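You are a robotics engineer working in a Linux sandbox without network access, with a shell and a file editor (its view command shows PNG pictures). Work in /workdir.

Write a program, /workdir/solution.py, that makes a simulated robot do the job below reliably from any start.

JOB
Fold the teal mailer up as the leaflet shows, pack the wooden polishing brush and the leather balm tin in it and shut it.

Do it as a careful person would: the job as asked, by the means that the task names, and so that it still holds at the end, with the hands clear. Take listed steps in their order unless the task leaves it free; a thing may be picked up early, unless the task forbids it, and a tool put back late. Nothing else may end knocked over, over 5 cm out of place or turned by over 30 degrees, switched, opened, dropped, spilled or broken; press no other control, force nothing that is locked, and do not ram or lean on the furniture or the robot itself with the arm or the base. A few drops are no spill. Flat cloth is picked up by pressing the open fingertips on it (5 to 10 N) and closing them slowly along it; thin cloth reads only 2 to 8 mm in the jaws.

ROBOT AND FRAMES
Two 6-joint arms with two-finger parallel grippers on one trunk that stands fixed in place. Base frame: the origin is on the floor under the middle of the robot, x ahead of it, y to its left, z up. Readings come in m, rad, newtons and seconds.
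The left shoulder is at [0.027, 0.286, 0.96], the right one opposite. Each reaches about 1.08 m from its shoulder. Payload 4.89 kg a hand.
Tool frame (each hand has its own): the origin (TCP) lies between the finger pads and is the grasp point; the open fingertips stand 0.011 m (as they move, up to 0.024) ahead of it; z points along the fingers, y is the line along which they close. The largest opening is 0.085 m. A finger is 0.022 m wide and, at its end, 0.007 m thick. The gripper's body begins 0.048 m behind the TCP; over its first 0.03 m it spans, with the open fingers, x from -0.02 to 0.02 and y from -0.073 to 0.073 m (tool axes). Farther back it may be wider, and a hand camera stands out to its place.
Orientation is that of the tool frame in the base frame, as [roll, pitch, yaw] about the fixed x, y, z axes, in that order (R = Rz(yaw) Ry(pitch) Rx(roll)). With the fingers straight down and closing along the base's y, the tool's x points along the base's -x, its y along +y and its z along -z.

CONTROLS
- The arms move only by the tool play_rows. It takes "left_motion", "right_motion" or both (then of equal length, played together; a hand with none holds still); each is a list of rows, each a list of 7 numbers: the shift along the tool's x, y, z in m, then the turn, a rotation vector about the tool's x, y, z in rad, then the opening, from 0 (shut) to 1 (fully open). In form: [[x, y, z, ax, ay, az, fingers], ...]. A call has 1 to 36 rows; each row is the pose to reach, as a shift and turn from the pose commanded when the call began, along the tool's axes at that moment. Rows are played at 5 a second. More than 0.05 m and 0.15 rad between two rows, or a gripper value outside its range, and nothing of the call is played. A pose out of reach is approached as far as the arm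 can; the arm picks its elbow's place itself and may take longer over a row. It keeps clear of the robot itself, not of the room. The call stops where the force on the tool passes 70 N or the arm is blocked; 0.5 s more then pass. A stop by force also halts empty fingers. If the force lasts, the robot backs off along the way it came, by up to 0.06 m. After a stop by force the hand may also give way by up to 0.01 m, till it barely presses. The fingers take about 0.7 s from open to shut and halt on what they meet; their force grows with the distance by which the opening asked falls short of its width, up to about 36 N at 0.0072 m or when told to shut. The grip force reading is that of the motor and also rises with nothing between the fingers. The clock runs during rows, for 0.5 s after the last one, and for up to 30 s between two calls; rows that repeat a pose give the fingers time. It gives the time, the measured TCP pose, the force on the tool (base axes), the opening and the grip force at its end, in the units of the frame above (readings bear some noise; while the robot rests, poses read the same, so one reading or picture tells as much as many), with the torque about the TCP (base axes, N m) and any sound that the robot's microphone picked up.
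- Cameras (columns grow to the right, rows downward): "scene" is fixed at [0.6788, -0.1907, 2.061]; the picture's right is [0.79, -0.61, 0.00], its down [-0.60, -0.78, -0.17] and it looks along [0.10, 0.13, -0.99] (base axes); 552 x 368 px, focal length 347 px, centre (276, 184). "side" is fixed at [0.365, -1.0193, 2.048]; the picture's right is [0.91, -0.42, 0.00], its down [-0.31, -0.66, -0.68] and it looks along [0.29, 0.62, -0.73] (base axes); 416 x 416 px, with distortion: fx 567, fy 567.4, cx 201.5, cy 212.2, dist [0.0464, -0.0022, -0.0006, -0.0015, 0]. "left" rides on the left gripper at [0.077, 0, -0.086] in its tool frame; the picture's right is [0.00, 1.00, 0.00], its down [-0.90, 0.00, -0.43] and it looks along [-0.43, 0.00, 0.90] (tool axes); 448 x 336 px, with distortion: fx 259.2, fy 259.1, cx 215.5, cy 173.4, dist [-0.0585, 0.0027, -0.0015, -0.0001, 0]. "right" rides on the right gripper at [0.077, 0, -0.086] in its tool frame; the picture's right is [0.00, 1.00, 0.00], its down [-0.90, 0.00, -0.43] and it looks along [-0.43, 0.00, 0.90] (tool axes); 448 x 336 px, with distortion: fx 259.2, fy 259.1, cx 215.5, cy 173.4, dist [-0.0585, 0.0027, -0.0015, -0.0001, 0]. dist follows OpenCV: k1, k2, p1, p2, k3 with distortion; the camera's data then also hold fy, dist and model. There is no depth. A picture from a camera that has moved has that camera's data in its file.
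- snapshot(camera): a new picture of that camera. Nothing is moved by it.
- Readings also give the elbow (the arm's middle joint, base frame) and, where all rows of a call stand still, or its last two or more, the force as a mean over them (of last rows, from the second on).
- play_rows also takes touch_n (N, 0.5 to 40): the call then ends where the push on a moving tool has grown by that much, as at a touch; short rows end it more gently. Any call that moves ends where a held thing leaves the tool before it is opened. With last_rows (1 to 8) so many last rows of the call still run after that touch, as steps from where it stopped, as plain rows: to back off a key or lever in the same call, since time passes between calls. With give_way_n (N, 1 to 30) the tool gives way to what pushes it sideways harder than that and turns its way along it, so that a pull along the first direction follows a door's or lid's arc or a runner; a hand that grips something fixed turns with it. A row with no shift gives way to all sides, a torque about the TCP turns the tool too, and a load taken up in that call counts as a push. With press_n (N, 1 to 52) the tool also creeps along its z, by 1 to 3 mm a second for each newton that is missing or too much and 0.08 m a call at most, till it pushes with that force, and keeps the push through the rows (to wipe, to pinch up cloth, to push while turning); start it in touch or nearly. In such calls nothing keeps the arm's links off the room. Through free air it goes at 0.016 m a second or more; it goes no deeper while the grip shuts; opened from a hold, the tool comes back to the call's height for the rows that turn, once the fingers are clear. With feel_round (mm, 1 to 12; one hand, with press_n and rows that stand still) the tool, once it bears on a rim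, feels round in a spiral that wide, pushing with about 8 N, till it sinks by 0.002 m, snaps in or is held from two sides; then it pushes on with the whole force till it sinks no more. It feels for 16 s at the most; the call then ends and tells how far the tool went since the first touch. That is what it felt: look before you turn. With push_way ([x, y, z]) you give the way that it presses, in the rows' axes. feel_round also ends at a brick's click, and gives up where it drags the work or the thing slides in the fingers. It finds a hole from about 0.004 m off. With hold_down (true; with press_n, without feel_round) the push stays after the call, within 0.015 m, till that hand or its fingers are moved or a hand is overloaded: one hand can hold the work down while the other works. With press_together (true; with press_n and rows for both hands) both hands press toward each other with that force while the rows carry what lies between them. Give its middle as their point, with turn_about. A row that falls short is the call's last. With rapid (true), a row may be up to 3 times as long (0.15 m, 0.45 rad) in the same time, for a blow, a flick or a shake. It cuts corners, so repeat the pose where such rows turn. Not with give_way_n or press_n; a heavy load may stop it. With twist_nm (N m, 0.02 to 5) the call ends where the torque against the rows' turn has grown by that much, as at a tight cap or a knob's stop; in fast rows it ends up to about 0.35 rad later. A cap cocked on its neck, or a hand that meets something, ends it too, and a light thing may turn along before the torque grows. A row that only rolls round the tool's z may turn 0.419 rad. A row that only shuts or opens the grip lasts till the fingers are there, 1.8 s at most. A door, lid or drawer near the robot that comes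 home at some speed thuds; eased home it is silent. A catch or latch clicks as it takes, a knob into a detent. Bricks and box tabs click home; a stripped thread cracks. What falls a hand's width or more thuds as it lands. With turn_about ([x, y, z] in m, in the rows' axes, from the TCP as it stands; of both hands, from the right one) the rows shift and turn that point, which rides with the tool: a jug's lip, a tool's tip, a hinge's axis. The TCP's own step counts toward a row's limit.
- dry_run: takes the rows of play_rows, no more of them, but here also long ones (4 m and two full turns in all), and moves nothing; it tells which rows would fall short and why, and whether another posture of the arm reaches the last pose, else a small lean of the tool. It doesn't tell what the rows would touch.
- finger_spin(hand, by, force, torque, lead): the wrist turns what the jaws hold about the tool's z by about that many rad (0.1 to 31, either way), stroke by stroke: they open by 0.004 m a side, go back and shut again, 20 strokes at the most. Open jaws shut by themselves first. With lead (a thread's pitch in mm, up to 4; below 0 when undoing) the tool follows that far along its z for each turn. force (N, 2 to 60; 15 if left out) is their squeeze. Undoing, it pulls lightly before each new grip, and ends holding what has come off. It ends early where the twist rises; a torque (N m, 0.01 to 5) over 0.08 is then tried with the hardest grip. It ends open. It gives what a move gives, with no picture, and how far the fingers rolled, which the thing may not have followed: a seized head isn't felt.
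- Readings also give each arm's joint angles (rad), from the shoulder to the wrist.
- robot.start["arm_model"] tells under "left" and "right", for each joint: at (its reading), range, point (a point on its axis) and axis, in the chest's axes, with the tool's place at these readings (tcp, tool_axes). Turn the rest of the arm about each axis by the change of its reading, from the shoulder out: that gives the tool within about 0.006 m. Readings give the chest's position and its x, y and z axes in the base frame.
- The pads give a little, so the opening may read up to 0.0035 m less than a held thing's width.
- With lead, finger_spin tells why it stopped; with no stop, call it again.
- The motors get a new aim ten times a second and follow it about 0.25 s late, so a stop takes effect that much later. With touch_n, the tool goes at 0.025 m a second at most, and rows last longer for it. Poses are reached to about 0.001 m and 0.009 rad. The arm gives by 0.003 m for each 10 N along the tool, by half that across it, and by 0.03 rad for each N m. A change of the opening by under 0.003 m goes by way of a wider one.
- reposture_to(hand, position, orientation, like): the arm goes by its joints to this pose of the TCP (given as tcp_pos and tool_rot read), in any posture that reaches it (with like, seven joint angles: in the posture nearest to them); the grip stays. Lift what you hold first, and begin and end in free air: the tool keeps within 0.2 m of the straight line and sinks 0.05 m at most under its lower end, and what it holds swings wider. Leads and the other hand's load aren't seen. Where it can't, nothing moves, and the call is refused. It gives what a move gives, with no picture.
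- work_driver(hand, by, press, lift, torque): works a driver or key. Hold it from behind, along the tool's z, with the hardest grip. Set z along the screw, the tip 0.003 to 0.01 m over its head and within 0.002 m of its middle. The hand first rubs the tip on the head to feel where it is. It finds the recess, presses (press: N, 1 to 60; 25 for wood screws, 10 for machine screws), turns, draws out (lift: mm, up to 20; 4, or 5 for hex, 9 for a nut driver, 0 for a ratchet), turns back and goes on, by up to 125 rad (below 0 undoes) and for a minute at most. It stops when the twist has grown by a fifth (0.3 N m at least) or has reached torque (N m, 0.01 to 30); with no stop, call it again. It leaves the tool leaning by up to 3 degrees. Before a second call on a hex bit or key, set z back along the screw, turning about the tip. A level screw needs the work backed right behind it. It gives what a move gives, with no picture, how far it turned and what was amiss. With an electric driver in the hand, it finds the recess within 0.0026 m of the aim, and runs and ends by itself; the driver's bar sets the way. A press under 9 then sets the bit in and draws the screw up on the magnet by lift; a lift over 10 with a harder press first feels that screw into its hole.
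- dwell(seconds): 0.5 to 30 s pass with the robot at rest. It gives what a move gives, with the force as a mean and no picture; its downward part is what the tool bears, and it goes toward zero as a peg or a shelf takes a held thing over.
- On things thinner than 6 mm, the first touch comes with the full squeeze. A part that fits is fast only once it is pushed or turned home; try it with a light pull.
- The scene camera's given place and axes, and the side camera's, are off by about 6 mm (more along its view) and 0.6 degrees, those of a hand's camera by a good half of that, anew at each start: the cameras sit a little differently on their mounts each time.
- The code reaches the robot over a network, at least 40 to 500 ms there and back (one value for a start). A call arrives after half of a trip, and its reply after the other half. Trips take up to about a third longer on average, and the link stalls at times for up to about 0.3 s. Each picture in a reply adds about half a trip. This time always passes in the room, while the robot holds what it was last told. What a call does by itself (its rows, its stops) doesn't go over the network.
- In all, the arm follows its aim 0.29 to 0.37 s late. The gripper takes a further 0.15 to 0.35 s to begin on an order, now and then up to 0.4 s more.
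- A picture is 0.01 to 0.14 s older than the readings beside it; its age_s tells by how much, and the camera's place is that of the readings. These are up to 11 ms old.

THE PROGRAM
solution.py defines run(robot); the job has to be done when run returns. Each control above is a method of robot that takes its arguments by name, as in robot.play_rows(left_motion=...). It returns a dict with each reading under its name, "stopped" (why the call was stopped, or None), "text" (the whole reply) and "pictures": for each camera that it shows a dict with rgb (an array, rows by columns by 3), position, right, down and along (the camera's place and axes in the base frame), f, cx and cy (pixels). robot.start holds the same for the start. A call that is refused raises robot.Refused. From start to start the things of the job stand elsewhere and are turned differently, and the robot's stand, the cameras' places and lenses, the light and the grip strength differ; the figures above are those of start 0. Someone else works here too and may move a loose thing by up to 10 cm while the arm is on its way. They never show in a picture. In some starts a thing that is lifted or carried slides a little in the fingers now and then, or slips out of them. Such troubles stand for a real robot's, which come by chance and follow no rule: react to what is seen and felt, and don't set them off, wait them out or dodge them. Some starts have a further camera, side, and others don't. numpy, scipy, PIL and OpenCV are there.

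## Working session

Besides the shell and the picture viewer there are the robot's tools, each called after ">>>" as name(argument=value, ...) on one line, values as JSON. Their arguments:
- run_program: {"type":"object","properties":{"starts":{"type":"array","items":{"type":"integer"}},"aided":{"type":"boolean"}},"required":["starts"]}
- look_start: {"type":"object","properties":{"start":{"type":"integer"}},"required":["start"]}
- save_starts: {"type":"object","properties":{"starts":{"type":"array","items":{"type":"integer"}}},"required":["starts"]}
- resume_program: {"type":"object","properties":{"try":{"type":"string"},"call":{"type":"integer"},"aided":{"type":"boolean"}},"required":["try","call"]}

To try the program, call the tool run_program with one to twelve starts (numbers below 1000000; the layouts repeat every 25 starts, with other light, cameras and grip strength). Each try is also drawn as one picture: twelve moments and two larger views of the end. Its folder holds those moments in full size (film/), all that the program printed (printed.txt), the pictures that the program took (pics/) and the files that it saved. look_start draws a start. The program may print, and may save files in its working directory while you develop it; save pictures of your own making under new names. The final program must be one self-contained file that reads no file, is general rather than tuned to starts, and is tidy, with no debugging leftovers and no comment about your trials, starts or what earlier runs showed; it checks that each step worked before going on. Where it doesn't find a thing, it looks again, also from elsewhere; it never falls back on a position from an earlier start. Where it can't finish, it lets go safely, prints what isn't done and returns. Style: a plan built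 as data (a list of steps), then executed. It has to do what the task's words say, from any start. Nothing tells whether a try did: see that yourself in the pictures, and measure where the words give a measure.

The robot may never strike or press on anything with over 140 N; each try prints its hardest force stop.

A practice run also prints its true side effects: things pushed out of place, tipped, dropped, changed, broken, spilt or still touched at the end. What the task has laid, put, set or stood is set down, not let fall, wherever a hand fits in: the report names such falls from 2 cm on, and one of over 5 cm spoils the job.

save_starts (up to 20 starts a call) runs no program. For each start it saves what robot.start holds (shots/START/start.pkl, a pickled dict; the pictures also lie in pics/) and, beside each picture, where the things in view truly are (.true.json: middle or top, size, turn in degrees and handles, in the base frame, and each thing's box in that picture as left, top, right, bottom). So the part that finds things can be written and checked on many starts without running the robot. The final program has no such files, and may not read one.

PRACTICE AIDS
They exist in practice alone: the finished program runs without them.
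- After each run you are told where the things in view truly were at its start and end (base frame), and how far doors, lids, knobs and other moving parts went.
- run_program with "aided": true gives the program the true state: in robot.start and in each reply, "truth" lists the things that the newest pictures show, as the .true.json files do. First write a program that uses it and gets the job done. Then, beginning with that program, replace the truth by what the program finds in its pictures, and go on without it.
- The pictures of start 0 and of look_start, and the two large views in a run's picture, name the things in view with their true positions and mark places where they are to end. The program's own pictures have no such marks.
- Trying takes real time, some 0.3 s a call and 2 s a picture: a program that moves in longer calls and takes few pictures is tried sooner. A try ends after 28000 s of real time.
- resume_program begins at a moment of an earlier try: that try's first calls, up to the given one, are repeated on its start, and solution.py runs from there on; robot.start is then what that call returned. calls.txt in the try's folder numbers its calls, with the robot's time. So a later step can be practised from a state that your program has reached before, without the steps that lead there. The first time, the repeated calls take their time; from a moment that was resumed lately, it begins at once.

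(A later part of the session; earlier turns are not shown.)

```bash
cd /workdir && ls && cat mk.sh && cat e3.py && cat dev.py && wc -l src/*.py
```

```text
__pycache__
dev.py
e1.py
e2.py
e3.py
e_drag.py
exp1.py
kin.py
lib0.py
mk.sh
pics
rep.py
rr.py
runs
shots
solution.py
src
start0
t0.py
t1.py
t2.py
t2b.py
t3.py
t4.py
t5.py
t6.py
t7.py
t8.py
t9.py
tools.py
tr.py
v
#!/bin/bash
# usage: mk.sh exp.py  -> solution.py for an aided experiment
cat src/[a-y]_*.py dev.py "$1" > solution.py; python3 -m py_compile solution.py
def run(robot):
    j=DevJob(robot); H=j.hands; j.log('start')
    H.move(left=[j.box.pose((-60,300,200),180,(0,0))],right=[j.box.pose((-100,-300,200),180,(0,0))])
    for it in (BRUSH,TIN):
        pick(j,it,j.item(it)); put(j,it); j.item(it); j.true_box()
    j.log('packed!')
    shut_lid(j,'right')
    H.move(left=[j.box.pose((-60,300,200),180,(0,0))],right=[j.box.pose((-30,0,200),180,(0,0))])
    H.wait(5); j.log('end!'); robot.snapshot(camera='right')
SH={'front wall':'F','back wall':'B','lid':'Lid','tuck flap':'T','left front ear':'lfe','right front ear':'rfe','left back ear':'lbe','right back ear':'rbe','left outer wall':'lo','right outer wall':'ro','left wall top':'lt','right wall top':'rt','left inner wall':'li','right inner wall':'ri','left lid wing':'lw','right lid wing':'rw'}
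def truth(r): return {t['name']:t for t in r.get('truth',[])}
class DevJob:
    def __init__(s,robot):
        s.robot=robot; s.hands=Hands(robot); s.T={}; s.rep=type(robot).__name__=='Rep'; s.pic=False
        if 'left_tcp_pos' in robot.start: s.true_box()
    def true_box(s):
        m=truth(s.hands.reply).get('teal mailer') or truth(s.robot.snapshot(camera='scene'))['teal mailer']; s.box=Frame(*m['centre'][:2],0.82,m['yaw']+90)
    def log(s,tag):
        r=s.hands.reply; T=truth(r)
        if not s.rep and tag.endswith('!'):
            for c in ('scene','side'):
                try: T.update(truth(s.robot.snapshot(camera=c)))
                except s.robot.Refused: pass
        m=T.get('teal mailer'); s.T=T
        b=(s.box.local(m['centre']).round().astype(int).tolist(),round(m['yaw']+90-s.box.yaw),m['tilt']) if m else None
        print(f"{tag} t={r.get('t',0):.0f}",b,' '.join(f"{k}={T['teal mailer '+n]['now']:.0f}" for n,k in SH.items() if 'teal mailer '+n in T and abs(T['teal mailer '+n]['now'])>1.5),'L',s.hands.force('left').round().astype(int).tolist(),'R',s.hands.force('right').round().astype(int).tolist(),*[h[0]+str(d.round().astype(int).tolist()) for h in HANDS for d in [(s.hands.measured(h)[0]-s.hands.aim[h][0])*1000] if abs(d).max()>1.5],f"w {s.hands.width('left'):.0f} {s.hands.width('right'):.0f}",(r['stopped'] or '')[:60],*[l[:110] for l in r['text'].split('\n') if l and not l.startswith(('stops so far','t:','left_','right_','chest','left joints','right joints','stopped'))])
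        if s.rep:
            print(s.robot.report())
            if s.pic: s.robot.keep(tag)
    def item(s,it):
        m=truth(s.hands.reply).get(it.name) or truth(s.robot.snapshot(camera='scene'))[it.name]
        print('  ',it.name,s.box.local(m['centre']).round(),m['yaw']+90-s.box.yaw,m.get('tilt'))
        return Frame(*m['centre'][:2],.82,(m['yaw']+180)%180-90 if it is BRUSH else 0)
  157 src/a_motion.py
  221 src/c_fold.py
   93 src/d_lid.py
   51 src/e_pack.py
  522 total
```

```bash
cd /workdir && cat src/a_motion.py src/c_fold.py
```

```text
import re

import cv2
import numpy as np
from scipy.spatial.transform import Rotation

HANDS = ("left", "right")
SIDE = {"left": 1, "right": -1}
OTHER = {"left": "right", "right": "left"}
JAWS = 85.0          # widest opening, mm
PAD = 11.0           # half a finger's width, mm
FINGER = 6.5         # a finger's thickness at its end, mm
STIFFNESS = 2.2      # how hard a fingertip pushes for each mm that it is held back, N


class Failed(Exception):
    """A step could not be done."""


def cos(deg):
    return np.cos(np.radians(deg))


def sin(deg):
    return np.sin(np.radians(deg))


def ramp(x, x0, x1):
    """0 before x0, 1 after x1, linear in between."""
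    return float(np.clip((x - x0) / (x1 - x0), 0, 1))


def tip_reach(gap):
    """How far the fingertips stand ahead of the TCP at this opening (mm)."""
    return np.sqrt(57.5 ** 2 - (gap / 2 - 5.7) ** 2) - 33.1


def attitude(camera, lean=(0, 0)):
    """Fingers down, the hand camera toward the bearing `camera`, the wrist then leant by `lean` (degrees along u, v)."""
    down = np.array([[cos(camera), sin(camera), 0], [sin(camera), -cos(camera), 0], [0, 0, -1]])
    return Rotation.from_rotvec(np.radians([-lean[1], lean[0], 0])).as_matrix() @ down


class Frame:
    """A frame on the counter top, in mm: u ahead, v to the left, w up."""

    def __init__(self, x, y, z, yaw):
        self.origin = np.array([x, y, z], float)
        self.yaw = float(yaw)
        self.R = Rotation.from_euler("z", yaw, degrees=True).as_matrix()

    def world(self, points):
        return self.origin + np.asarray(points, float) @ self.R.T / 1000

    def local(self, points):
        return (np.asarray(points, float) - self.origin) @ self.R * 1000

    def toward(self, other, share):
        return Frame(*(self.origin + (other.origin - self.origin) * share), self.yaw + (other.yaw - self.yaw) * share)

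    def steps(self, other):
        return int(np.linalg.norm(other.origin - self.origin) / 0.012 + abs(other.yaw - self.yaw) / 4) + 1

    def pose(self, place, camera, lean=(0, 0), gap=0.0, point=(0, 0), side=1):
        """Hand pose that puts `point` of the fingertips' plane (tool x, y) at `place`; side -1 mirrors it in v."""
        R = self.R @ attitude(side * camera, (lean[0], side * lean[1]))
        offset = np.array([point[0], side * point[1], tip_reach(gap)]) / 1000
        return self.world([place[0], side * place[1], place[2]]) - R @ offset, R, gap


def blend(a, b, share):
    """The pose that lies this share of the way from a to b, with b's opening."""
    turn = Rotation.from_matrix(a[1].T @ b[1]).as_rotvec()
    return a[0] + (b[0] - a[0]) * share, a[1] @ Rotation.from_rotvec(turn * share).as_matrix(), b[2]


def between(a, b, step=45.0):
    """Poses from a (left out) to b, at most `step` mm and one row's turn apart."""
    turn = Rotation.from_matrix(a[1].T @ b[1]).as_rotvec()
    most = 0.41 if np.hypot(turn[0], turn[1]) + np.linalg.norm(b[0] - a[0]) < 1e-6 else 0.145
    n = int(np.ceil(max(np.linalg.norm(b[0] - a[0]) * 1000 / step, np.linalg.norm(turn) / most, 1)))
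    return [blend(a, b, k / n) for k in range(1, n + 1)]


def lifted(pose, mm):
    return pose[0] + [0, 0, mm / 1000], pose[1], pose[2]


class Hands:
    """Keeps the commanded poses and turns lists of poses into rows."""

    def __init__(self, robot):
        self.robot = robot
        self.reply = robot.start
        self.carrying = False
        self.aim = {h: (*self.measured(h), min(JAWS, self.width(h))) for h in HANDS}

    def measured(self, hand):
        return (np.array(self.reply[hand + "_tcp_pos"]),
                Rotation.from_euler("xyz", self.reply[hand + "_tool_rot"]).as_matrix())

    def width(self, hand):
        return self.reply[hand + "_width"] * 1000

    def force(self, hand):
        return np.array(self.reply.get(hand + "_mean force", self.reply[hand + "_contact_force"]))

    def move(self, left=None, right=None, step=45.0, **options):
        """Takes each hand through its list of poses, both at once. Returns why it stopped, or None."""
        paths = {}
        for hand, poses in zip(HANDS, (left, right)):
            if poses:
                stations = [self.aim[hand]] + list(poses)
                paths[hand] = [p for a, b in zip(stations, stations[1:]) for p in between(a, b, step)]
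        count = max(len(p) for p in paths.values())
        paths = {hand: (path + path[-1:] * count)[:count] for hand, path in paths.items()}
        for first in range(0, count, 36):
            stopped = self.play({hand: path[first:first + 36] for hand, path in paths.items()}, options)
            if stopped and "left the tool" in stopped and not self.carrying:
                row = first + int(re.search(r"row (\d+)", stopped).group(1))
                return self.move(**{hand: path[row - 1:] for hand, path in paths.items()}, step=step, **options)
            if stopped:
                return stopped
        return None

    def play(self, paths, options):
        rows = {}
        for hand, path in paths.items():
            p0, R0, _ = self.aim[hand]
            rows[hand + "_motion"] = [
                [*map(float, R0.T @ (p - p0)), *map(float, Rotation.from_matrix(R0.T @ R).as_rotvec()), gap / JAWS]
                for p, R, gap in path]
        self.reply = self.robot.play_rows(**rows, **options)
        for hand, path in paths.items():
            trust = 1.0 if self.reply["stopped"] else 0.4 * (np.linalg.norm(self.force(hand)) < 2.5)
            self.aim[hand] = blend(path[-1], (*self.measured(hand), path[-1][2]), trust)
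        return self.reply["stopped"]

    def wait(self, seconds):
        self.reply = self.robot.dwell(seconds=seconds)

    def one(self, hand, poses, **options):
        return self.move(**{hand: poses}, **options)

    def bear(self, hand, newtons):
        """Shifts the aim of a hand that rests on something till it presses straight down with this force."""
        for _ in range(3):
            excess = self.force(hand) - [0, 0, newtons]
            if np.linalg.norm(excess) < 0.15 * newtons + 1:
                return
            p, R, gap = self.aim[hand]
            shift = np.clip(excess / STIFFNESS * [0.7, 0.7, 1], -8, 8) / 1000
            self.one(hand, [(p + shift, R, gap)] * 3)

    def feel(self, hand, goal, step=0.8, newtons=2.5):
        """Creeps toward goal. True if the hand met something on the way."""
        return self.one(hand, [goal], step=step, touch_n=newtons) is not None


# The mailer's dimensions in its own frame (mm): creases and free edges.
HALF_DEPTH, HALF_WIDTH, HEIGHT, CARD = 63.5, 103.3, 63.0, 3.0
EAR_CREASE, WING_CREASE, SIDE_LENGTH, WALL_TOP = 100.0, 91.5, 130.0, 6.7
LID, FLAP = 123.8, 57.2
WALL_REST = 75.0     # where an overfolded wall springs back to, degrees
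SETTING = 7.0        # how long a crease is held overfolded so that it takes its set, s


def swing(angle, radius, behind=0.0):
    """A point `radius` from a crease and `behind` a panel that is folded by `angle`: (outward, up)."""
    return radius * cos(angle) + behind * sin(angle), radius * sin(angle) - behind * cos(angle)


def hold(job, hand, approach, place, camera, lean, gap=0.0, high=110, newtons=32):
    """Presses the mailer down with the shut fingers, while the other hand goes through `approach`.

    Returns the way out."""
    def at(above):
        pose = job.box.pose((place[0], place[1], place[2] + above), camera, lean, gap, side=SIDE[hand])
        return lifted(pose, PAD * abs(pose[1][2, 0]) + FINGER * abs(pose[1][2, 1]))
    job.hands.move(**{hand: [at(high), at(10), at(3), at(-3), at(-0.28 * newtons)], OTHER[hand]: approach})
    job.hands.bear(hand, newtons)
    return [at(0), at(high)]


def square_up(job, route):
    """Cages the sheet between two fingertips in opposite inner corners and slides it along the route."""
    box, hands = job.box, job.hands
    rear = "left" if route[-1].yaw > box.yaw else "right"

    def at(frame, hand, du, dv, w):
        way = 1 if hand == rear else -1
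        return frame.pose((way * (66 + du), 161 + dv, w), 180, (-10 * (way > 0), 0), 0, (way * PAD, -FINGER), SIDE[hand])

    def both(stations, **options):
        hands.move(**{h: [at(f, h, *place) for f, *place in stations] for h in HANDS}, **options)
    both([(box, 9, 9, 70), (box, 9, 9, 8)])
    both([(box, 9, 9, -2), (box, 9, 0, -2), (box, 0, 0, -2)], step=5)
    job.log('caged')
    frames = [box] + route
    steps = [a.toward(b, k / n) for a, b in zip(frames, frames[1:]) for n in [a.steps(b)] for k in range(1, n + 1)]
    both([(f, 0, 0, -2) for f in steps + steps[-1:]])
    job.box = route[-1]
    job.log('slid')
    both([(job.box, 4, 4, 0), (job.box, 5, 5, 15), (job.box, 5, 5, 80)])


def raise_back_wall(job):
    """Tips the sheet over the counter's edge to get a finger under the lid, then swings lid and wall over."""
    box, hands = job.box, job.hands
    grip = dict(camera=180, lean=(-60, 0))

    def tipper(w):
        return box.pose((-108, 0, w), gap=60, point=(PAD, 0), **grip)

    def peg(angle, radius, v, lean=60, turn=0, behind=12):
        out, up = swing(angle, radius, behind)
        return box.pose((HALF_DEPTH + out, v, up), -90 - turn, (lean * sin(turn), lean * cos(turn)))
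    hands.move(left=[peg(0, 135, 175, behind=-70), peg(0, 135, 175, behind=-12)], right=[tipper(60), tipper(12)])
    hands.move(right=[tipper(-8)], step=7)
    job.log('tipped')
    hands.move(left=[peg(0, 135, 130, behind=-12)], step=20)
    job.log('in')
    hands.move(right=[tipper(15)], step=7)
    leave = hold(job, "right", None, (-31, 0, CARD), gap=60, high=15, **grip)
    job.log('held')
    stroke = [peg(*p) for p in ((18, 125, 122, 64, 3), (32, 118, 113, 68, 8), (45, 115, 103, 68, 13), (58, 115, 93, 64, 18),
                                (72, 115, 84, 57, 23), (90, 118, 78, 48, 30), (108, 118, 74, 40, 38), (124, 112, 72, 33, 45))]
    hands.one("left", stroke[:4])
    job.log('58')
    hands.one("left", stroke[4:] + [peg(a, 105, 72, 25, 45, 9) for a in (135, 143)])
    job.log('138')
    hands.wait(SETTING)
    job.log('set')
    hands.one("left", stroke[:3:-1] + [peg(66, 115, 130, 55, 15), peg(66, 115, 210, 50, 5)])
    job.log('rel')
    hands.move(right=leave)


def raise_front_wall(job):
    """Hooks a finger under the overhanging front wall and swings it over."""
    box, hands = job.box, job.hands

    def at(out, up):
        return box.pose((-HALF_DEPTH - out, 28, up), 180, (-45, 0), 0, (-PAD, 0), side=-1)
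    leave = hold(job, "left", [at(100, 60), at(90, -25)], (12, 45, CARD), 180, (0, 20))
    job.log('held')
    hands.one("right", [at(45, -25)] + [at(*swing(a, 46, b)) for a, b in
                                       ((0, 18), (20, 10), (40, 3), (60, 1.5), (80, 1.5), (100, 1.5), (115, 1.5), (128, 1.5), (136, 1.5), (140, 1.5))])
    job.log('136')
    hands.wait(SETTING)
    job.log('set')
    hands.one("right", [at(*swing(a, 46, 1.5)) for a in (120, 95, 70)] + [at(50, 50), at(50, 110)])
    job.log('rel')
    return leave


def draw_forward(job, hand, goal):
    """Pulls the mailer by the foot of its front wall with two fingertips, which also sets it square."""
    def at(frame, u, w):
        return frame.pose((u, 0, w), 180, (0, 0), 70, (PAD, 0))
    foot = CARD / 2 - HALF_DEPTH - 1
    job.hands.one(hand, [at(job.box, foot + 16, 110), at(job.box, foot + 16, 20)])
    job.hands.one(hand, [at(job.box, foot + 16, 7), at(job.box, foot, 7), at(goal, foot, 7)], step=8)
    job.box = goal
    job.hands.one(hand, [at(goal, foot + 16, 9), at(goal, foot + 16, 110)])


def flap_path(job, side, crease, root, way, tilt, height, reach, last, lean):
    """Fingertip poses that swing a side flap of an upright panel round to `last` degrees and back.

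    The panel rises from `root` (u, w) at `tilt` degrees; `way` is 1 at the back of the box, -1 at its front."""
    def at(angle, radius, rise=0.0):
        early = ramp(angle, 110, 15)
        out, inward = swing(angle, radius, 1.5 + 11 * abs(cos(angle)) + 6.5 * sin(angle))
        u, w = swing(tilt, height, -inward)
        return job.box.pose((way * (root[0] + u), crease + out, root[1] + w + rise), 180,
                            (way * 12 * early - 20 * (1 - early) * (way > 0), lean + 14 * early), side=side)
    stroke = [at(a, reach) for a in (-18, 15, 45, 75, 100, 125, last - 10, last, last)]
    back = [at(a, reach) for a in (last - 30, last - 60)] + [at(70, reach + 6), at(60, reach + 30, 20)]
    return [at(-12, reach + 45, 70), at(-12, reach + 45)], stroke + back


def fold_ear(job, hand, way):
    entry, stroke = flap_path(job, SIDE[hand], EAR_CREASE, (HALF_DEPTH, CARD / 2), way, WALL_REST, 18, 47, 158, 31)
    job.hands.one(hand, entry + stroke[:9])
    job.log('ear')
    job.hands.one(hand, stroke[9:] + [lifted(stroke[-1], 60)])
    job.log('rel')


def hold_by_ears(job, hand, approach):
    """Presses two ears down and toward each other, which stands the front and back walls upright."""
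    def at(tilt, depth=0.0):
        out, up = swing(tilt, 57, -39)
        return job.box.pose((0, EAR_CREASE + 6, CARD / 2 + up - depth), 90, (0, 0),
                            min(JAWS, 2 * (HALF_DEPTH + out) - FINGER), side=SIDE[hand])
    job.hands.move(**{hand: [at(71, -50), at(71, -8)], OTHER[hand]: approach})
    job.hands.one(hand, [at(71, -2), at(71, 2)] + [at(t, 3) for t in (73, 76, 79, 82, 85, 88, 91, 91, 91)])
    job.log('on ears')
    job.hands.bear(hand, 10)
    return [at(91), at(80, -4), at(71, -8), at(71, -60)]


class SideWall:
    """Finger paths for one side wall."""

    def __init__(self, job, hand):
        self.job, self.hand, self.side = job, hand, SIDE[hand]

    def hook(self, angle, u=-47, gap=0):
        out, up = swing(angle, 100, 1.5)
        return self.job.box.pose((u, HALF_WIDTH + out, up - 12), 180, (-45, 0), gap, (-PAD, -gap / 2 - FINGER), self.side)

    def over(self, u, out, up, lean=-5, gap=52):
        return self.job.box.pose((u, HALF_WIDTH + out, up), 180, (lean, 0), gap, (0, -gap / 2 - FINGER), self.side)

    def astride(self, gap, out, w, u=34, lean=-38):
        return self.job.box.pose((u, HALF_WIDTH + out, w), 180, (lean, 0), gap, (0, gap / 2), self.side)

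    def flatten(self):
        return [self.over(-12, -34, 90, -6), self.over(-8, -44, 80), self.over(-8, -49, HEIGHT + 7)]


def raise_side_wall(job, hand):
    """Hooks a finger under the overhanging side wall, swings it up and creases its inner half over."""
    wall = SideWall(job, hand)
    leave = hold(job, OTHER[hand], [lifted(wall.hook(0, -85), 70), wall.hook(-5, -85)], (6, 40, CARD), 90, (0, 15))
    job.log('held')
    job.hands.one(hand, [wall.hook(a) for a in (-5, 8, 20, 32, 44)] + [wall.hook(56, -45, 20), wall.hook(68, -42, 40), wall.hook(80, -39, 52)]
                  + [wall.over(-35, 3, 94, -36), wall.over(-25, -8, 98, -24), wall.over(-18, -20, 97, -14)] + wall.flatten())
    job.log('flat')
    return leave


def tuck_side_wall(job, hand):
    """Rolls the inner wall down over the ears, pinches it flat and presses its tabs home with the palm."""
    wall, hands = SideWall(job, hand), job.hands
    roll = [wall.astride(52, 9, 56, 4, -14), wall.astride(52, 9, 45, 18, -26), wall.astride(52, 6, 35, 34, -38)]
    if hands.one(hand, roll, touch_n=15):
        job.log('jam!')
        return
    job.log('down')
    hands.one(hand, [wall.astride(g, 2, w) for g, w in ((48, 28), (44, 22), (38, 20), (32, 21), (27, 23), (23, 25), (19, 27), (15, 29))])
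    job.log('pinch')
    p, R, _ = wall.astride(10, 1.5, 10)
    for newtons in (42, 50, 56):
        hands.one(hand, [(p, R, 15), (p, R, 15), (p, R, 0)])
        job.log('shut')
        hard = hands.aim[hand][0] - [0, 0, (newtons - hands.force(hand)[2]) / STIFFNESS / 1000]
        hands.one(hand, [(hard, R, 0)] * 3 + [(hard, R, g) for g in (7, 11, 15, 22)])
        job.log('pressed')
        if "click" in hands.reply["text"]:
            break
    hands.one(hand, [lifted((p, R, 22), 12), lifted((p, R, 36), 25), lifted((p, R, 36), 80)])
    job.log('rel')


def first_side(job, hand):
    wall, hands = SideWall(job, hand), job.hands
    leave = raise_side_wall(job, hand)
    hands.wait(3)
    hands.one(hand, [wall.over(-8, -34, 90), wall.over(-8, -8, 98), wall.over(-8, 25, 95), wall.over(-8, 55, 92)])
    hands.one(OTHER[hand], leave)
    job.log('creased'); job.true_box()
    leave = hold_by_ears(job, OTHER[hand], [wall.over(-8, 55, 92)])
    job.log('held')
    hands.one(hand, [wall.over(-8, 25, 93), wall.over(-8, 0, 95), wall.over(-8, -20, 95)] + wall.flatten())
    job.log('flat')
    tuck_side_wall(job, hand)
    hands.one(OTHER[hand], leave)
    job.log('first!')


def second_side(job, hand):
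    leave = raise_side_wall(job, hand)
    tuck_side_wall(job, hand)
    job.hands.one(OTHER[hand], leave)
    job.log('second!')
```

```bash
cd /workdir && cat src/d_lid.py src/e_pack.py e1.py e2.py
```

```text
BACK_TILT = 86.0     # how the back wall stands once the side walls have caught its ears, degrees
HINGE = np.array([HALF_DEPTH, CARD / 2]) + swing(BACK_TILT, HEIGHT)   # the lid's crease (u, w)


def push_back(job, hand, goal):
    """Pushes the mailer by the foot of its front wall with two fingertips, which also sets it square."""
    def at(frame, u, w):
        return frame.pose((-HALF_DEPTH - CARD / 2 - u, 0, w), 180, (-25, 0), 80, (-PAD, 0))
    job.hands.one(hand, [at(job.box, 25, 130), at(job.box, 25, 22)])
    job.hands.one(hand, [at(job.box, 0, 22), at(goal, 0, 22), at(goal, 0, 22)], step=10)
    job.box = goal
    job.hands.one(hand, [at(goal, 25, 26), at(goal, 30, 130)])


def hold_by_floor(job, hand, approach):
    return hold(job, hand, approach, (-3, 20, CARD), 180, (-15, 8), high=130)


def hold_by_rim(job, hand, approach):
    return hold(job, hand, approach, (-10, HALF_WIDTH + 4, HEIGHT - 2), 90, (0, 25), high=60, newtons=16)


def fold_wing(job, hand):
    """Swings a wing round to the lid and holds it there, pushing low so that the lid stays up."""
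    def at(angle, radius=33, height=30):
        early = ramp(angle, 120, 15)
        out, inward = swing(angle, radius, 1.5 + 11 * abs(cos(angle)) * early + 6.5 * sin(angle))
        u, w = HINGE + swing(BACK_TILT, height, -inward)
        return job.box.pose((u, WING_CREASE + out, w), 180, (15 * early - 30 * (1 - early), 38 + 10 * early), 0,
                            (-PAD * (1 - early) * ramp(angle, 90, 150), 0), SIDE[hand])
    leave = hold_by_floor(job, OTHER[hand], [at(60, 120, 90), at(20, 115, 70), at(-15, 85, 40)])
    job.hands.one(hand, [at(-22, 60), at(-25)] + [at(a) for a in (10, 35, 60, 80)])
    job.log('80')
    job.hands.one(hand, [at(a) for a in (100, 120, 140, 155, 168, 174)])
    job.log('wing')
    job.hands.wait(SETTING - 2)
    job.log('set')
    job.hands.one(hand, [at(a) for a in (150, 125, 100)] + [at(80, 45), at(65, 75, 45), at(60, 110, 80)])
    job.hands.one(OTHER[hand], leave)
    job.log('rel')


def fold_tuck_flap(job, hand):
    """Takes the tuck flap between the jaws and turns it forward about its crease."""
    def at(angle, radius, gap):
        u, w = HINGE + swing(BACK_TILT - 3, LID) + swing(BACK_TILT - 3 + angle, radius)
        return job.box.pose((u, 25, w), 90, (93 - BACK_TILT - angle, 0), gap, side=SIDE[hand])
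    leave = hold_by_rim(job, OTHER[hand], [at(45, 130, 60), at(15, FLAP + 40, 60)])
    job.hands.one(hand, [at(10, FLAP + 15, 60), at(6, 18, 60), at(6, 18, 0)])
    job.log('on flap')
    job.hands.one(hand, [at(a, 18, 0) for a in range(12, 93, 8)])
    job.log('flap')
    job.hands.one(hand, [at(a, 18, 0) for a in range(84, 43, -8)] + [at(44, 18, 30), at(44, FLAP + 40, 30)])
    job.hands.one(OTHER[hand], leave)
    job.log('rel')


def shut_lid(job, hand):
    """Brings the lid down pinched between two fingertips, one on it and one on the tuck flap, which so stays turned in."""
    def spots(lid, flap, on_lid=52, on_flap=37):
        hinge = np.array([HALF_DEPTH, CARD / 2]) + swing(90 - (90 - BACK_TILT) * ramp(lid, 70, 90), HEIGHT)
        return (hinge + swing(180 - lid, LID - on_lid, CARD / 2),
                hinge + swing(180 - lid, LID) + swing(180 - lid + flap, on_flap, CARD / 2))

    def at(spot, finger, gap, lean):
        return job.box.pose((spot[0], -10, spot[1]), 90, (lean, 0), gap, (0, finger * gap / 2), SIDE[hand])

    def on_flap(lid, flap, gap, lean):
        slope = max(0, lid - flap - lean)
        return lifted(at(spots(lid, flap)[1], -1, gap, lean), FINGER * sin(slope))

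    def pinch(lid, flap):
        rear, front = spots(lid, flap)
        du, dw = rear - front
        return at(rear, 1, np.hypot(du, dw), -np.degrees(np.arctan2(dw, du)))

    def on_lid(lid, gap, lean):
        return at(spots(lid, 90)[0], 1, gap, lean)
    leave = hold_by_rim(job, OTHER[hand], [lifted(on_flap(92, 45, 80, 0), 45), lifted(on_flap(92, 45, 80, 0), 10)])
    job.hands.one(hand, [on_flap(92, 45, 80, 0), on_flap(90, 62, 80, 0), on_flap(86, 80, 80, 3), on_flap(78, 90, 76, 8), on_flap(69, 92, 72, 12),
                         pinch(61, 94)])
    job.log('down')
    job.hands.one(hand, [pinch(54, 103), pinch(48, 114), pinch(43, 123), pinch(38, 127)])
    job.log('pinched')
    job.hands.one(hand, [pinch(33, 127), pinch(28, 125), pinch(24, 121)])
    job.log('in')
    job.hands.one(hand, [on_lid(22, 60, -12), on_lid(15, 70, 0), on_lid(8, 70, 8), on_lid(0, 70, 12), on_lid(-5, 70, 12)])
    job.log('shut')
    job.hands.wait(3)
    job.hands.move(**{hand: [on_lid(0, 70, 12), lifted(on_lid(0, 70, 12), 80)], OTHER[hand]: leave})
    job.log('rel')


class Item:
    """A thing to pack: its size (mm), how it is held and where it goes in the mailer."""

    def __init__(self, name, hand, length, width, height, place, camera, lean):
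        self.name, self.hand, self.length, self.width, self.height = name, hand, length, width, height
        self.place, self.camera, self.lean = place, camera, lean

    def grip(self, frame, gap, back=0.0):
        """The hand's pose on the item that lies in `frame`, raised by `back`: straight up at first, then along the fingers."""
        ahead = (self.length - self.width) * 0.08 - max(0, back - 36) * np.tan(np.radians(self.lean))
        return frame.pose((ahead, 0, self.height - 14 + back), 180, (-self.lean, 0), gap)

    def packed(self, box):
        return Frame(*box.world((*self.place, CARD)), box.yaw + self.camera - 180)


BRUSH = Item("wooden polishing brush", "right", 110, 32, 29, (4, 24), 232, 15)
TIN = Item("leather balm tin", "left", 54, 54, 24, (23, -37), 144, 20)


def shut(pose):
    return pose[0], pose[1], 0.0


def pick(job, item, frame):
    wide = item.width + 26
    job.hands.one(item.hand, [item.grip(frame, wide, 70), item.grip(frame, wide, 25)])
    job.hands.one(item.hand, [(*item.grip(frame, item.width)[:2], wide)], step=12)
    job.hands.one(item.hand, [shut(item.grip(frame, item.width))] * 2)
    job.log('gripped')
    job.hands.one(item.hand, [shut(lifted(item.grip(frame, item.width), 15))])


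def put(job, item):
    hands, hand, goal = job.hands, item.hand, item.packed(job.box)

    def carried(u, v, w):
        return shut(item.grip(Frame(*job.box.world((u, SIDE[hand] * v, w)), goal.yaw), item.width))
    hands.one(hand, [carried(0, 215, 15), carried(-35, 185, HEIGHT + 20), carried(-35, 60, HEIGHT + 20),
                     *(shut(item.grip(goal, item.width, back)) for back in (HEIGHT + 15, 36, 10))], step=25)
    job.log('over')
    hands.feel(hand, shut(item.grip(goal, item.width, -5)), step=2)
    job.log('down')
    p, R, _ = hands.aim[hand]
    hands.one(hand, [(p, R, item.width + 7)] * 2)
    job.log('open')
    hands.one(hand, [item.grip(goal, item.width + 7, 30), item.grip(goal, item.width + 7, 100),
                     job.box.pose((-80, 220, 150), 180, (-15, 0), item.width + 7, side=SIDE[hand])])
    job.log('out')
def run(robot):
    j=DevJob(robot); H=j.hands
    square_up(j,[Frame(0.658,-0.035,.82,0)]); j.log('sq'); j.true_box()
    H.move(right=[j.box.pose((-140,-120,110),180,(-45,0),60)])
    raise_back_wall(j); j.log('back'); j.true_box()
    H.move(right=[j.box.pose((-140,0,110),180,(-45,0))], left=[j.box.pose((0,220,130),180,(0,15))])
    leave=raise_front_wall(j)
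    fold_ear(j,'right',-1); fold_ear(j,'right',1); j.log('rears')
    H.move(left=leave+[j.box.pose((-40,220,120),180,(0,30))]); j.true_box()
    H.move(right=[j.box.pose((-20,140,130),90,(0,15),side=-1)])
    leave=hold(j,'right',None,(0,36,3),90,(0,15)); j.log('held')
    fold_ear(j,'left',-1); fold_ear(j,'left',1); j.log('lears')
    H.move(right=leave,left=[j.box.pose((-110,220,120),180,(-30,0))]); j.true_box()
    draw_forward(j,'right',Frame(0.592+.032,j.box.origin[1],.82,0)); j.log('drawn!'); j.true_box()
    first_side(j,'left'); j.true_box()
    H.move(left=[j.box.pose((-20,140,150),90,(0,15))],right=[j.box.pose((-110,220,120),180,(-30,0),side=-1)])
    second_side(j,'right')
def run(robot):
    j=DevJob(robot); H=j.hands
    first_side(j,'left'); j.true_box()
    H.move(left=[j.box.pose((-20,140,150),90,(0,15))],right=[j.box.pose((-110,220,120),180,(-30,0),side=-1)])
    second_side(j,'right'); j.true_box()
    H.one('left',[j.box.pose((-60,240,170),180,(-15,10))])
    push_back(j,'right',Frame(.67,-.04,.82,0)); j.log('slid'); j.true_box()
    fold_wing(j,'left'); j.true_box()
    fold_wing(j,'right'); j.true_box()
    fold_tuck_flap(j,'right'); j.log('flap!')
```

>>> resume_program(try="025_start0", call=93, aided=true)

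```text
start 0: the program ran to its end; ended at 365 s after 32 calls; force stops 0; side effects: care box flap is still touched; picture: runs/026_start0/film.png
truly, at the start (base frame, m): teal mailer middle [0.723, -0.018, 0.821], turned -75.0 degrees; wooden polishing brush middle [0.771, -0.364, 0.834], turned -119.0 degrees; teal mailer inside top [0.726, -0.017, 0.823], turned -75.0 degrees; leather balm tin middle [0.752, 0.274, 0.832], turned -93.0 degrees; teal mailer left front ear middle [0.599, 0.083, 0.821], turned to -0.0 degrees (shut 90.0, open 0.0); teal mailer left inner wall middle [0.671, 0.179, 0.821], turned to 0.0 degrees (shut 90.0, open 0.0); teal mailer left wall top middle [0.68, 0.146, 0.821], turned to 0.0 degrees (shut 90.0, open 0.0); teal mailer left outer wall middle [0.688, 0.113, 0.821], turned to 0.0 degrees (shut 90.0, open 0.0); teal mailer front wall middle [0.63, -0.042, 0.821], turned to 0.0 degrees (shut 90.0, open 0.0); teal mailer left back ear middle [0.781, 0.13, 0.821], turned to 0.0 degrees (shut 90.0, open 0.0); teal mailer back wall middle [0.815, 0.006, 0.821], turned to -0.0 degrees (shut 90.0, open 0.0); yellow polishing cloth middle [0.741, -0.625, 0.842]; teal mailer left lid wing middle [0.878, 0.142, 0.821], turned to 0.0 degrees (shut 90.0, open 0.0)
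truly, at the end (base frame, m): teal mailer middle [0.632, -0.062, 0.823], turned -179.0 degrees; wooden polishing brush middle [0.65, -0.073, 0.84], turned -128.0 degrees; leather balm tin middle [0.585, -0.086, 0.834], turned 158.0 degrees; teal mailer tuck flap middle [0.625, -0.047, 1.007], turned to -40.5 degrees (shut 90.0, open 0.0); teal mailer lid middle [0.628, -0.089, 0.933], turned to 44.8 degrees (shut 90.0, open 0.0); teal mailer left lid wing middle [0.716, -0.069, 0.922], turned to 101.3 degrees (shut 90.0, open 0.0); teal mailer right lid wing middle [0.541, -0.072, 0.915], turned to 101.3 degrees (shut 90.0, open 0.0); teal mailer left wall top middle [0.73, -0.06, 0.89], turned to 90.7 degrees (shut 90.0, open 0.0); teal mailer front wall middle [0.63, 0.003, 0.854], turned to 87.7 degrees (shut 90.0, open 0.0); teal mailer right wall top middle [0.53, -0.064, 0.882], turned to 92.0 degrees (shut 90.0, open 0.0); teal mailer left inner wall middle [0.727, -0.06, 0.859], turned to 88.7 degrees (shut 90.0, open 0.0); teal mailer back wall middle [0.632, -0.128, 0.855], turned to 86.4 degrees (shut 90.0, open 0.0); teal mailer left front ear middle [0.73, -0.023, 0.858], turned to 89.5 degrees (shut 90.0, open 0.0); teal mailer left outer wall middle [0.734, -0.06, 0.859], turned to 89.5 degrees (shut 90.0, open 0.0); teal mailer left back ear middle [0.732, -0.097, 0.859], turned to 89.5 degrees (shut 90.0, open 0.0); teal mailer right inner wall middle [0.535, -0.064, 0.851], turned to 87.4 degrees (shut 90.0, open 0.0)
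truly, parts that move: teal mailer left front ear turns from 90 (shut) to 0 (open) degrees: -0 at the start, -0 to 109.6 on the way, 89.5 at the end; teal mailer left inner wall turns from 90 (shut) to 0 (open) degrees: 0 at the start, 0 to 110.2 on the way, 88.7 at the end; teal mailer left wall top turns from 90 (shut) to 0 (open) degrees: 0 at the start, 0 to 94.3 on the way, 90.7 at the end; teal mailer left outer wall turns from 90 (shut) to 0 (open) degrees: 0 at the start, 0 to 95.8 on the way, 89.5 at the end; teal mailer front wall turns from 90 (shut) to 0 (open) degrees: 0 at the start, 0 to 92.1 on the way, 87.7 at the end; teal mailer left back ear turns from 90 (shut) to 0 (open) degrees: 0 at the start, 0 to 109.7 on the way, 89.5 at the end; teal mailer back wall turns from 90 (shut) to 0 (open) degrees: -0 at the start, -0 to 91.2 on the way, 86.4 at the end; teal mailer left lid wing turns from 90 (shut) to 0 (open) degrees: 0 at the start, 0 to 172 on the way, 101.3 at the end
 lo=90 ro=90 lt=92 rt=92 li=88 ri=87 lw=102 L [0, 0, 0] R [1, 0, 0] w 0 32 
down t=301 ([0, 0, 1], 0, 0) F=88 B=85 lfe=90 lbe=90 lo=90 ro=90 lt=92 rt=92 li=88 ri=87 lw=102 L [0, 1, 0] R [-1, 0, -1] w 0 32 stopped in row 8 (right hand): the force on the tool changed
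open t=303 ([0, 0, 1], 0, 0) F=88 B=85 lfe=90 lbe=90 lo=90 ro=90 lt=92 rt=92 li=88 ri=87 lw=102 L [0, 0, 0] R [0, 0, 0] w 0 39 
out t=306 ([0, 0, 1], 0, 0) F=88 T=45 lfe=90 rfe=90 rbe=90 ro=90 lt=92 rt=92 ri=87 lw=102 rw=102 L [0, 0, 0] R [0, 0, -1] w 0 39 
   wooden polishing brush [ 2. 23. 17.] 52.0 0
   leather balm tin [ 85. 320.  12.] -4.0 0
gripped t=314 ([0, 0, 1], 0, 0) lfe=90 rfe=90 lbe=90 rbe=90 lo=90 ro=90 lt=92 rt=92 li=88 ri=87 rw=102 L [1, 0, 0] R [0, 0, 0] w 54 39 
over t=321 ([0, 0, 1], 0, 0) F=88 B=85 rfe=90 lbe=90 rbe=90 ro=90 lt=92 rt=92 li=88 ri=87 rw=102 L [0, 0, -1] R [0, 0, -1] l[2, 1, 0] w 54 39 
down t=324 ([0, 0, 1], 0, 0) F=88 B=85 rfe=90 lbe=90 rbe=90 lo=90 ro=90 rt=92 li=88 ri=87 rw=102 L [0, 1, 0] R [0, 0, 0] w 54 39 stopped in row 8 (left hand): the force on the tool changed 
open t=326 ([0, 0, 1], 0, 0) F=88 B=85 rfe=90 lbe=90 rbe=90 lo=90 ro=90 rt=92 li=88 ri=87 rw=102 L [0, 0, 0] R [0, 0, 0] w 62 39 
out t=328 ([0, 0, 1], 0, 0) lfe=90 rfe=90 lbe=90 rbe=90 lo=90 ro=90 lt=92 rt=92 li=88 ri=87 lw=102 rw=102 L [1, -1, 0] R [0, 1, 1] w 62 39 
   leather balm tin [ 23. -36.  15.] -39.0 0
packed! t=328 ([0, 0, 1], 0, 0) F=88 lfe=90 rfe=90 lbe=90 rbe=90 lo=90 ro=90 lt=92 rt=92 li=88 ri=87 lw=102 rw=102 L [1, -1, 0] R [0, 1, 1] w 62 39 
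down t=339 ([0, 0, 2], 0, 0) F=88 B=85 Lid=35 T=-12 lfe=90 lbe=90 lo=90 lt=91 rt=92 li=88 lw=102 rw=102 L [2, 0, 14] R [-18, -3, 39] l[1, 1, 7] r[-5, 1, 16] w 0 73 
pinched t=342 ([18, 0, 3], 8, 1) F=88 B=85 Lid=70 T=-54 lfe=90 lbe=90 lo=90 lt=91 rt=92 li=88 lw=102 rw=102 L [3, 3, 13] R [-3, -4, 5] l[1, 1, 5] w 0 44 
in t=344 ([18, 0, 5], 8, 2) F=88 Lid=81 T=-48 lfe=90 rfe=90 lbe=90 lo=90 lt=91 rt=92 li=88 lw=102 rw=102 L [2, 6, 13] R [-2, -6, 3] l[2, 2, 6] r[-2, 1, 1] w 0 49 
shut t=346 ([18, 0, 1], 8, 0) F=88 Lid=97 T=-61 lfe=90 rfe=90 lbe=90 lo=90 lt=91 rt=92 li=88 lw=102 rw=102 L [3, 2, 13] R [-1, 1, 3] l[2, 1, 6] r[-2, 0, 1] w 0 71 
rel t=352 ([25, -1, 1], 7, 0) F=88 Lid=60 T=-22 lfe=90 rfe=90 lbe=90 lo=90 lt=91 rt=92 li=88 lw=102 rw=102 L [0, 0, -1] R [1, 0, 0] r[-2, 0, 0] w 0 70 
end! t=362 ([-41, -14, 3], -90, 2) F=88 B=86 Lid=45 T=-40 lfe=90 rfe=90 lbe=90 lo=90 ro=90 lt=91 rt=92 li=89 lw=101 rw=101 L [0, 0, 0] R [0, 0, 0] w 0 3
```

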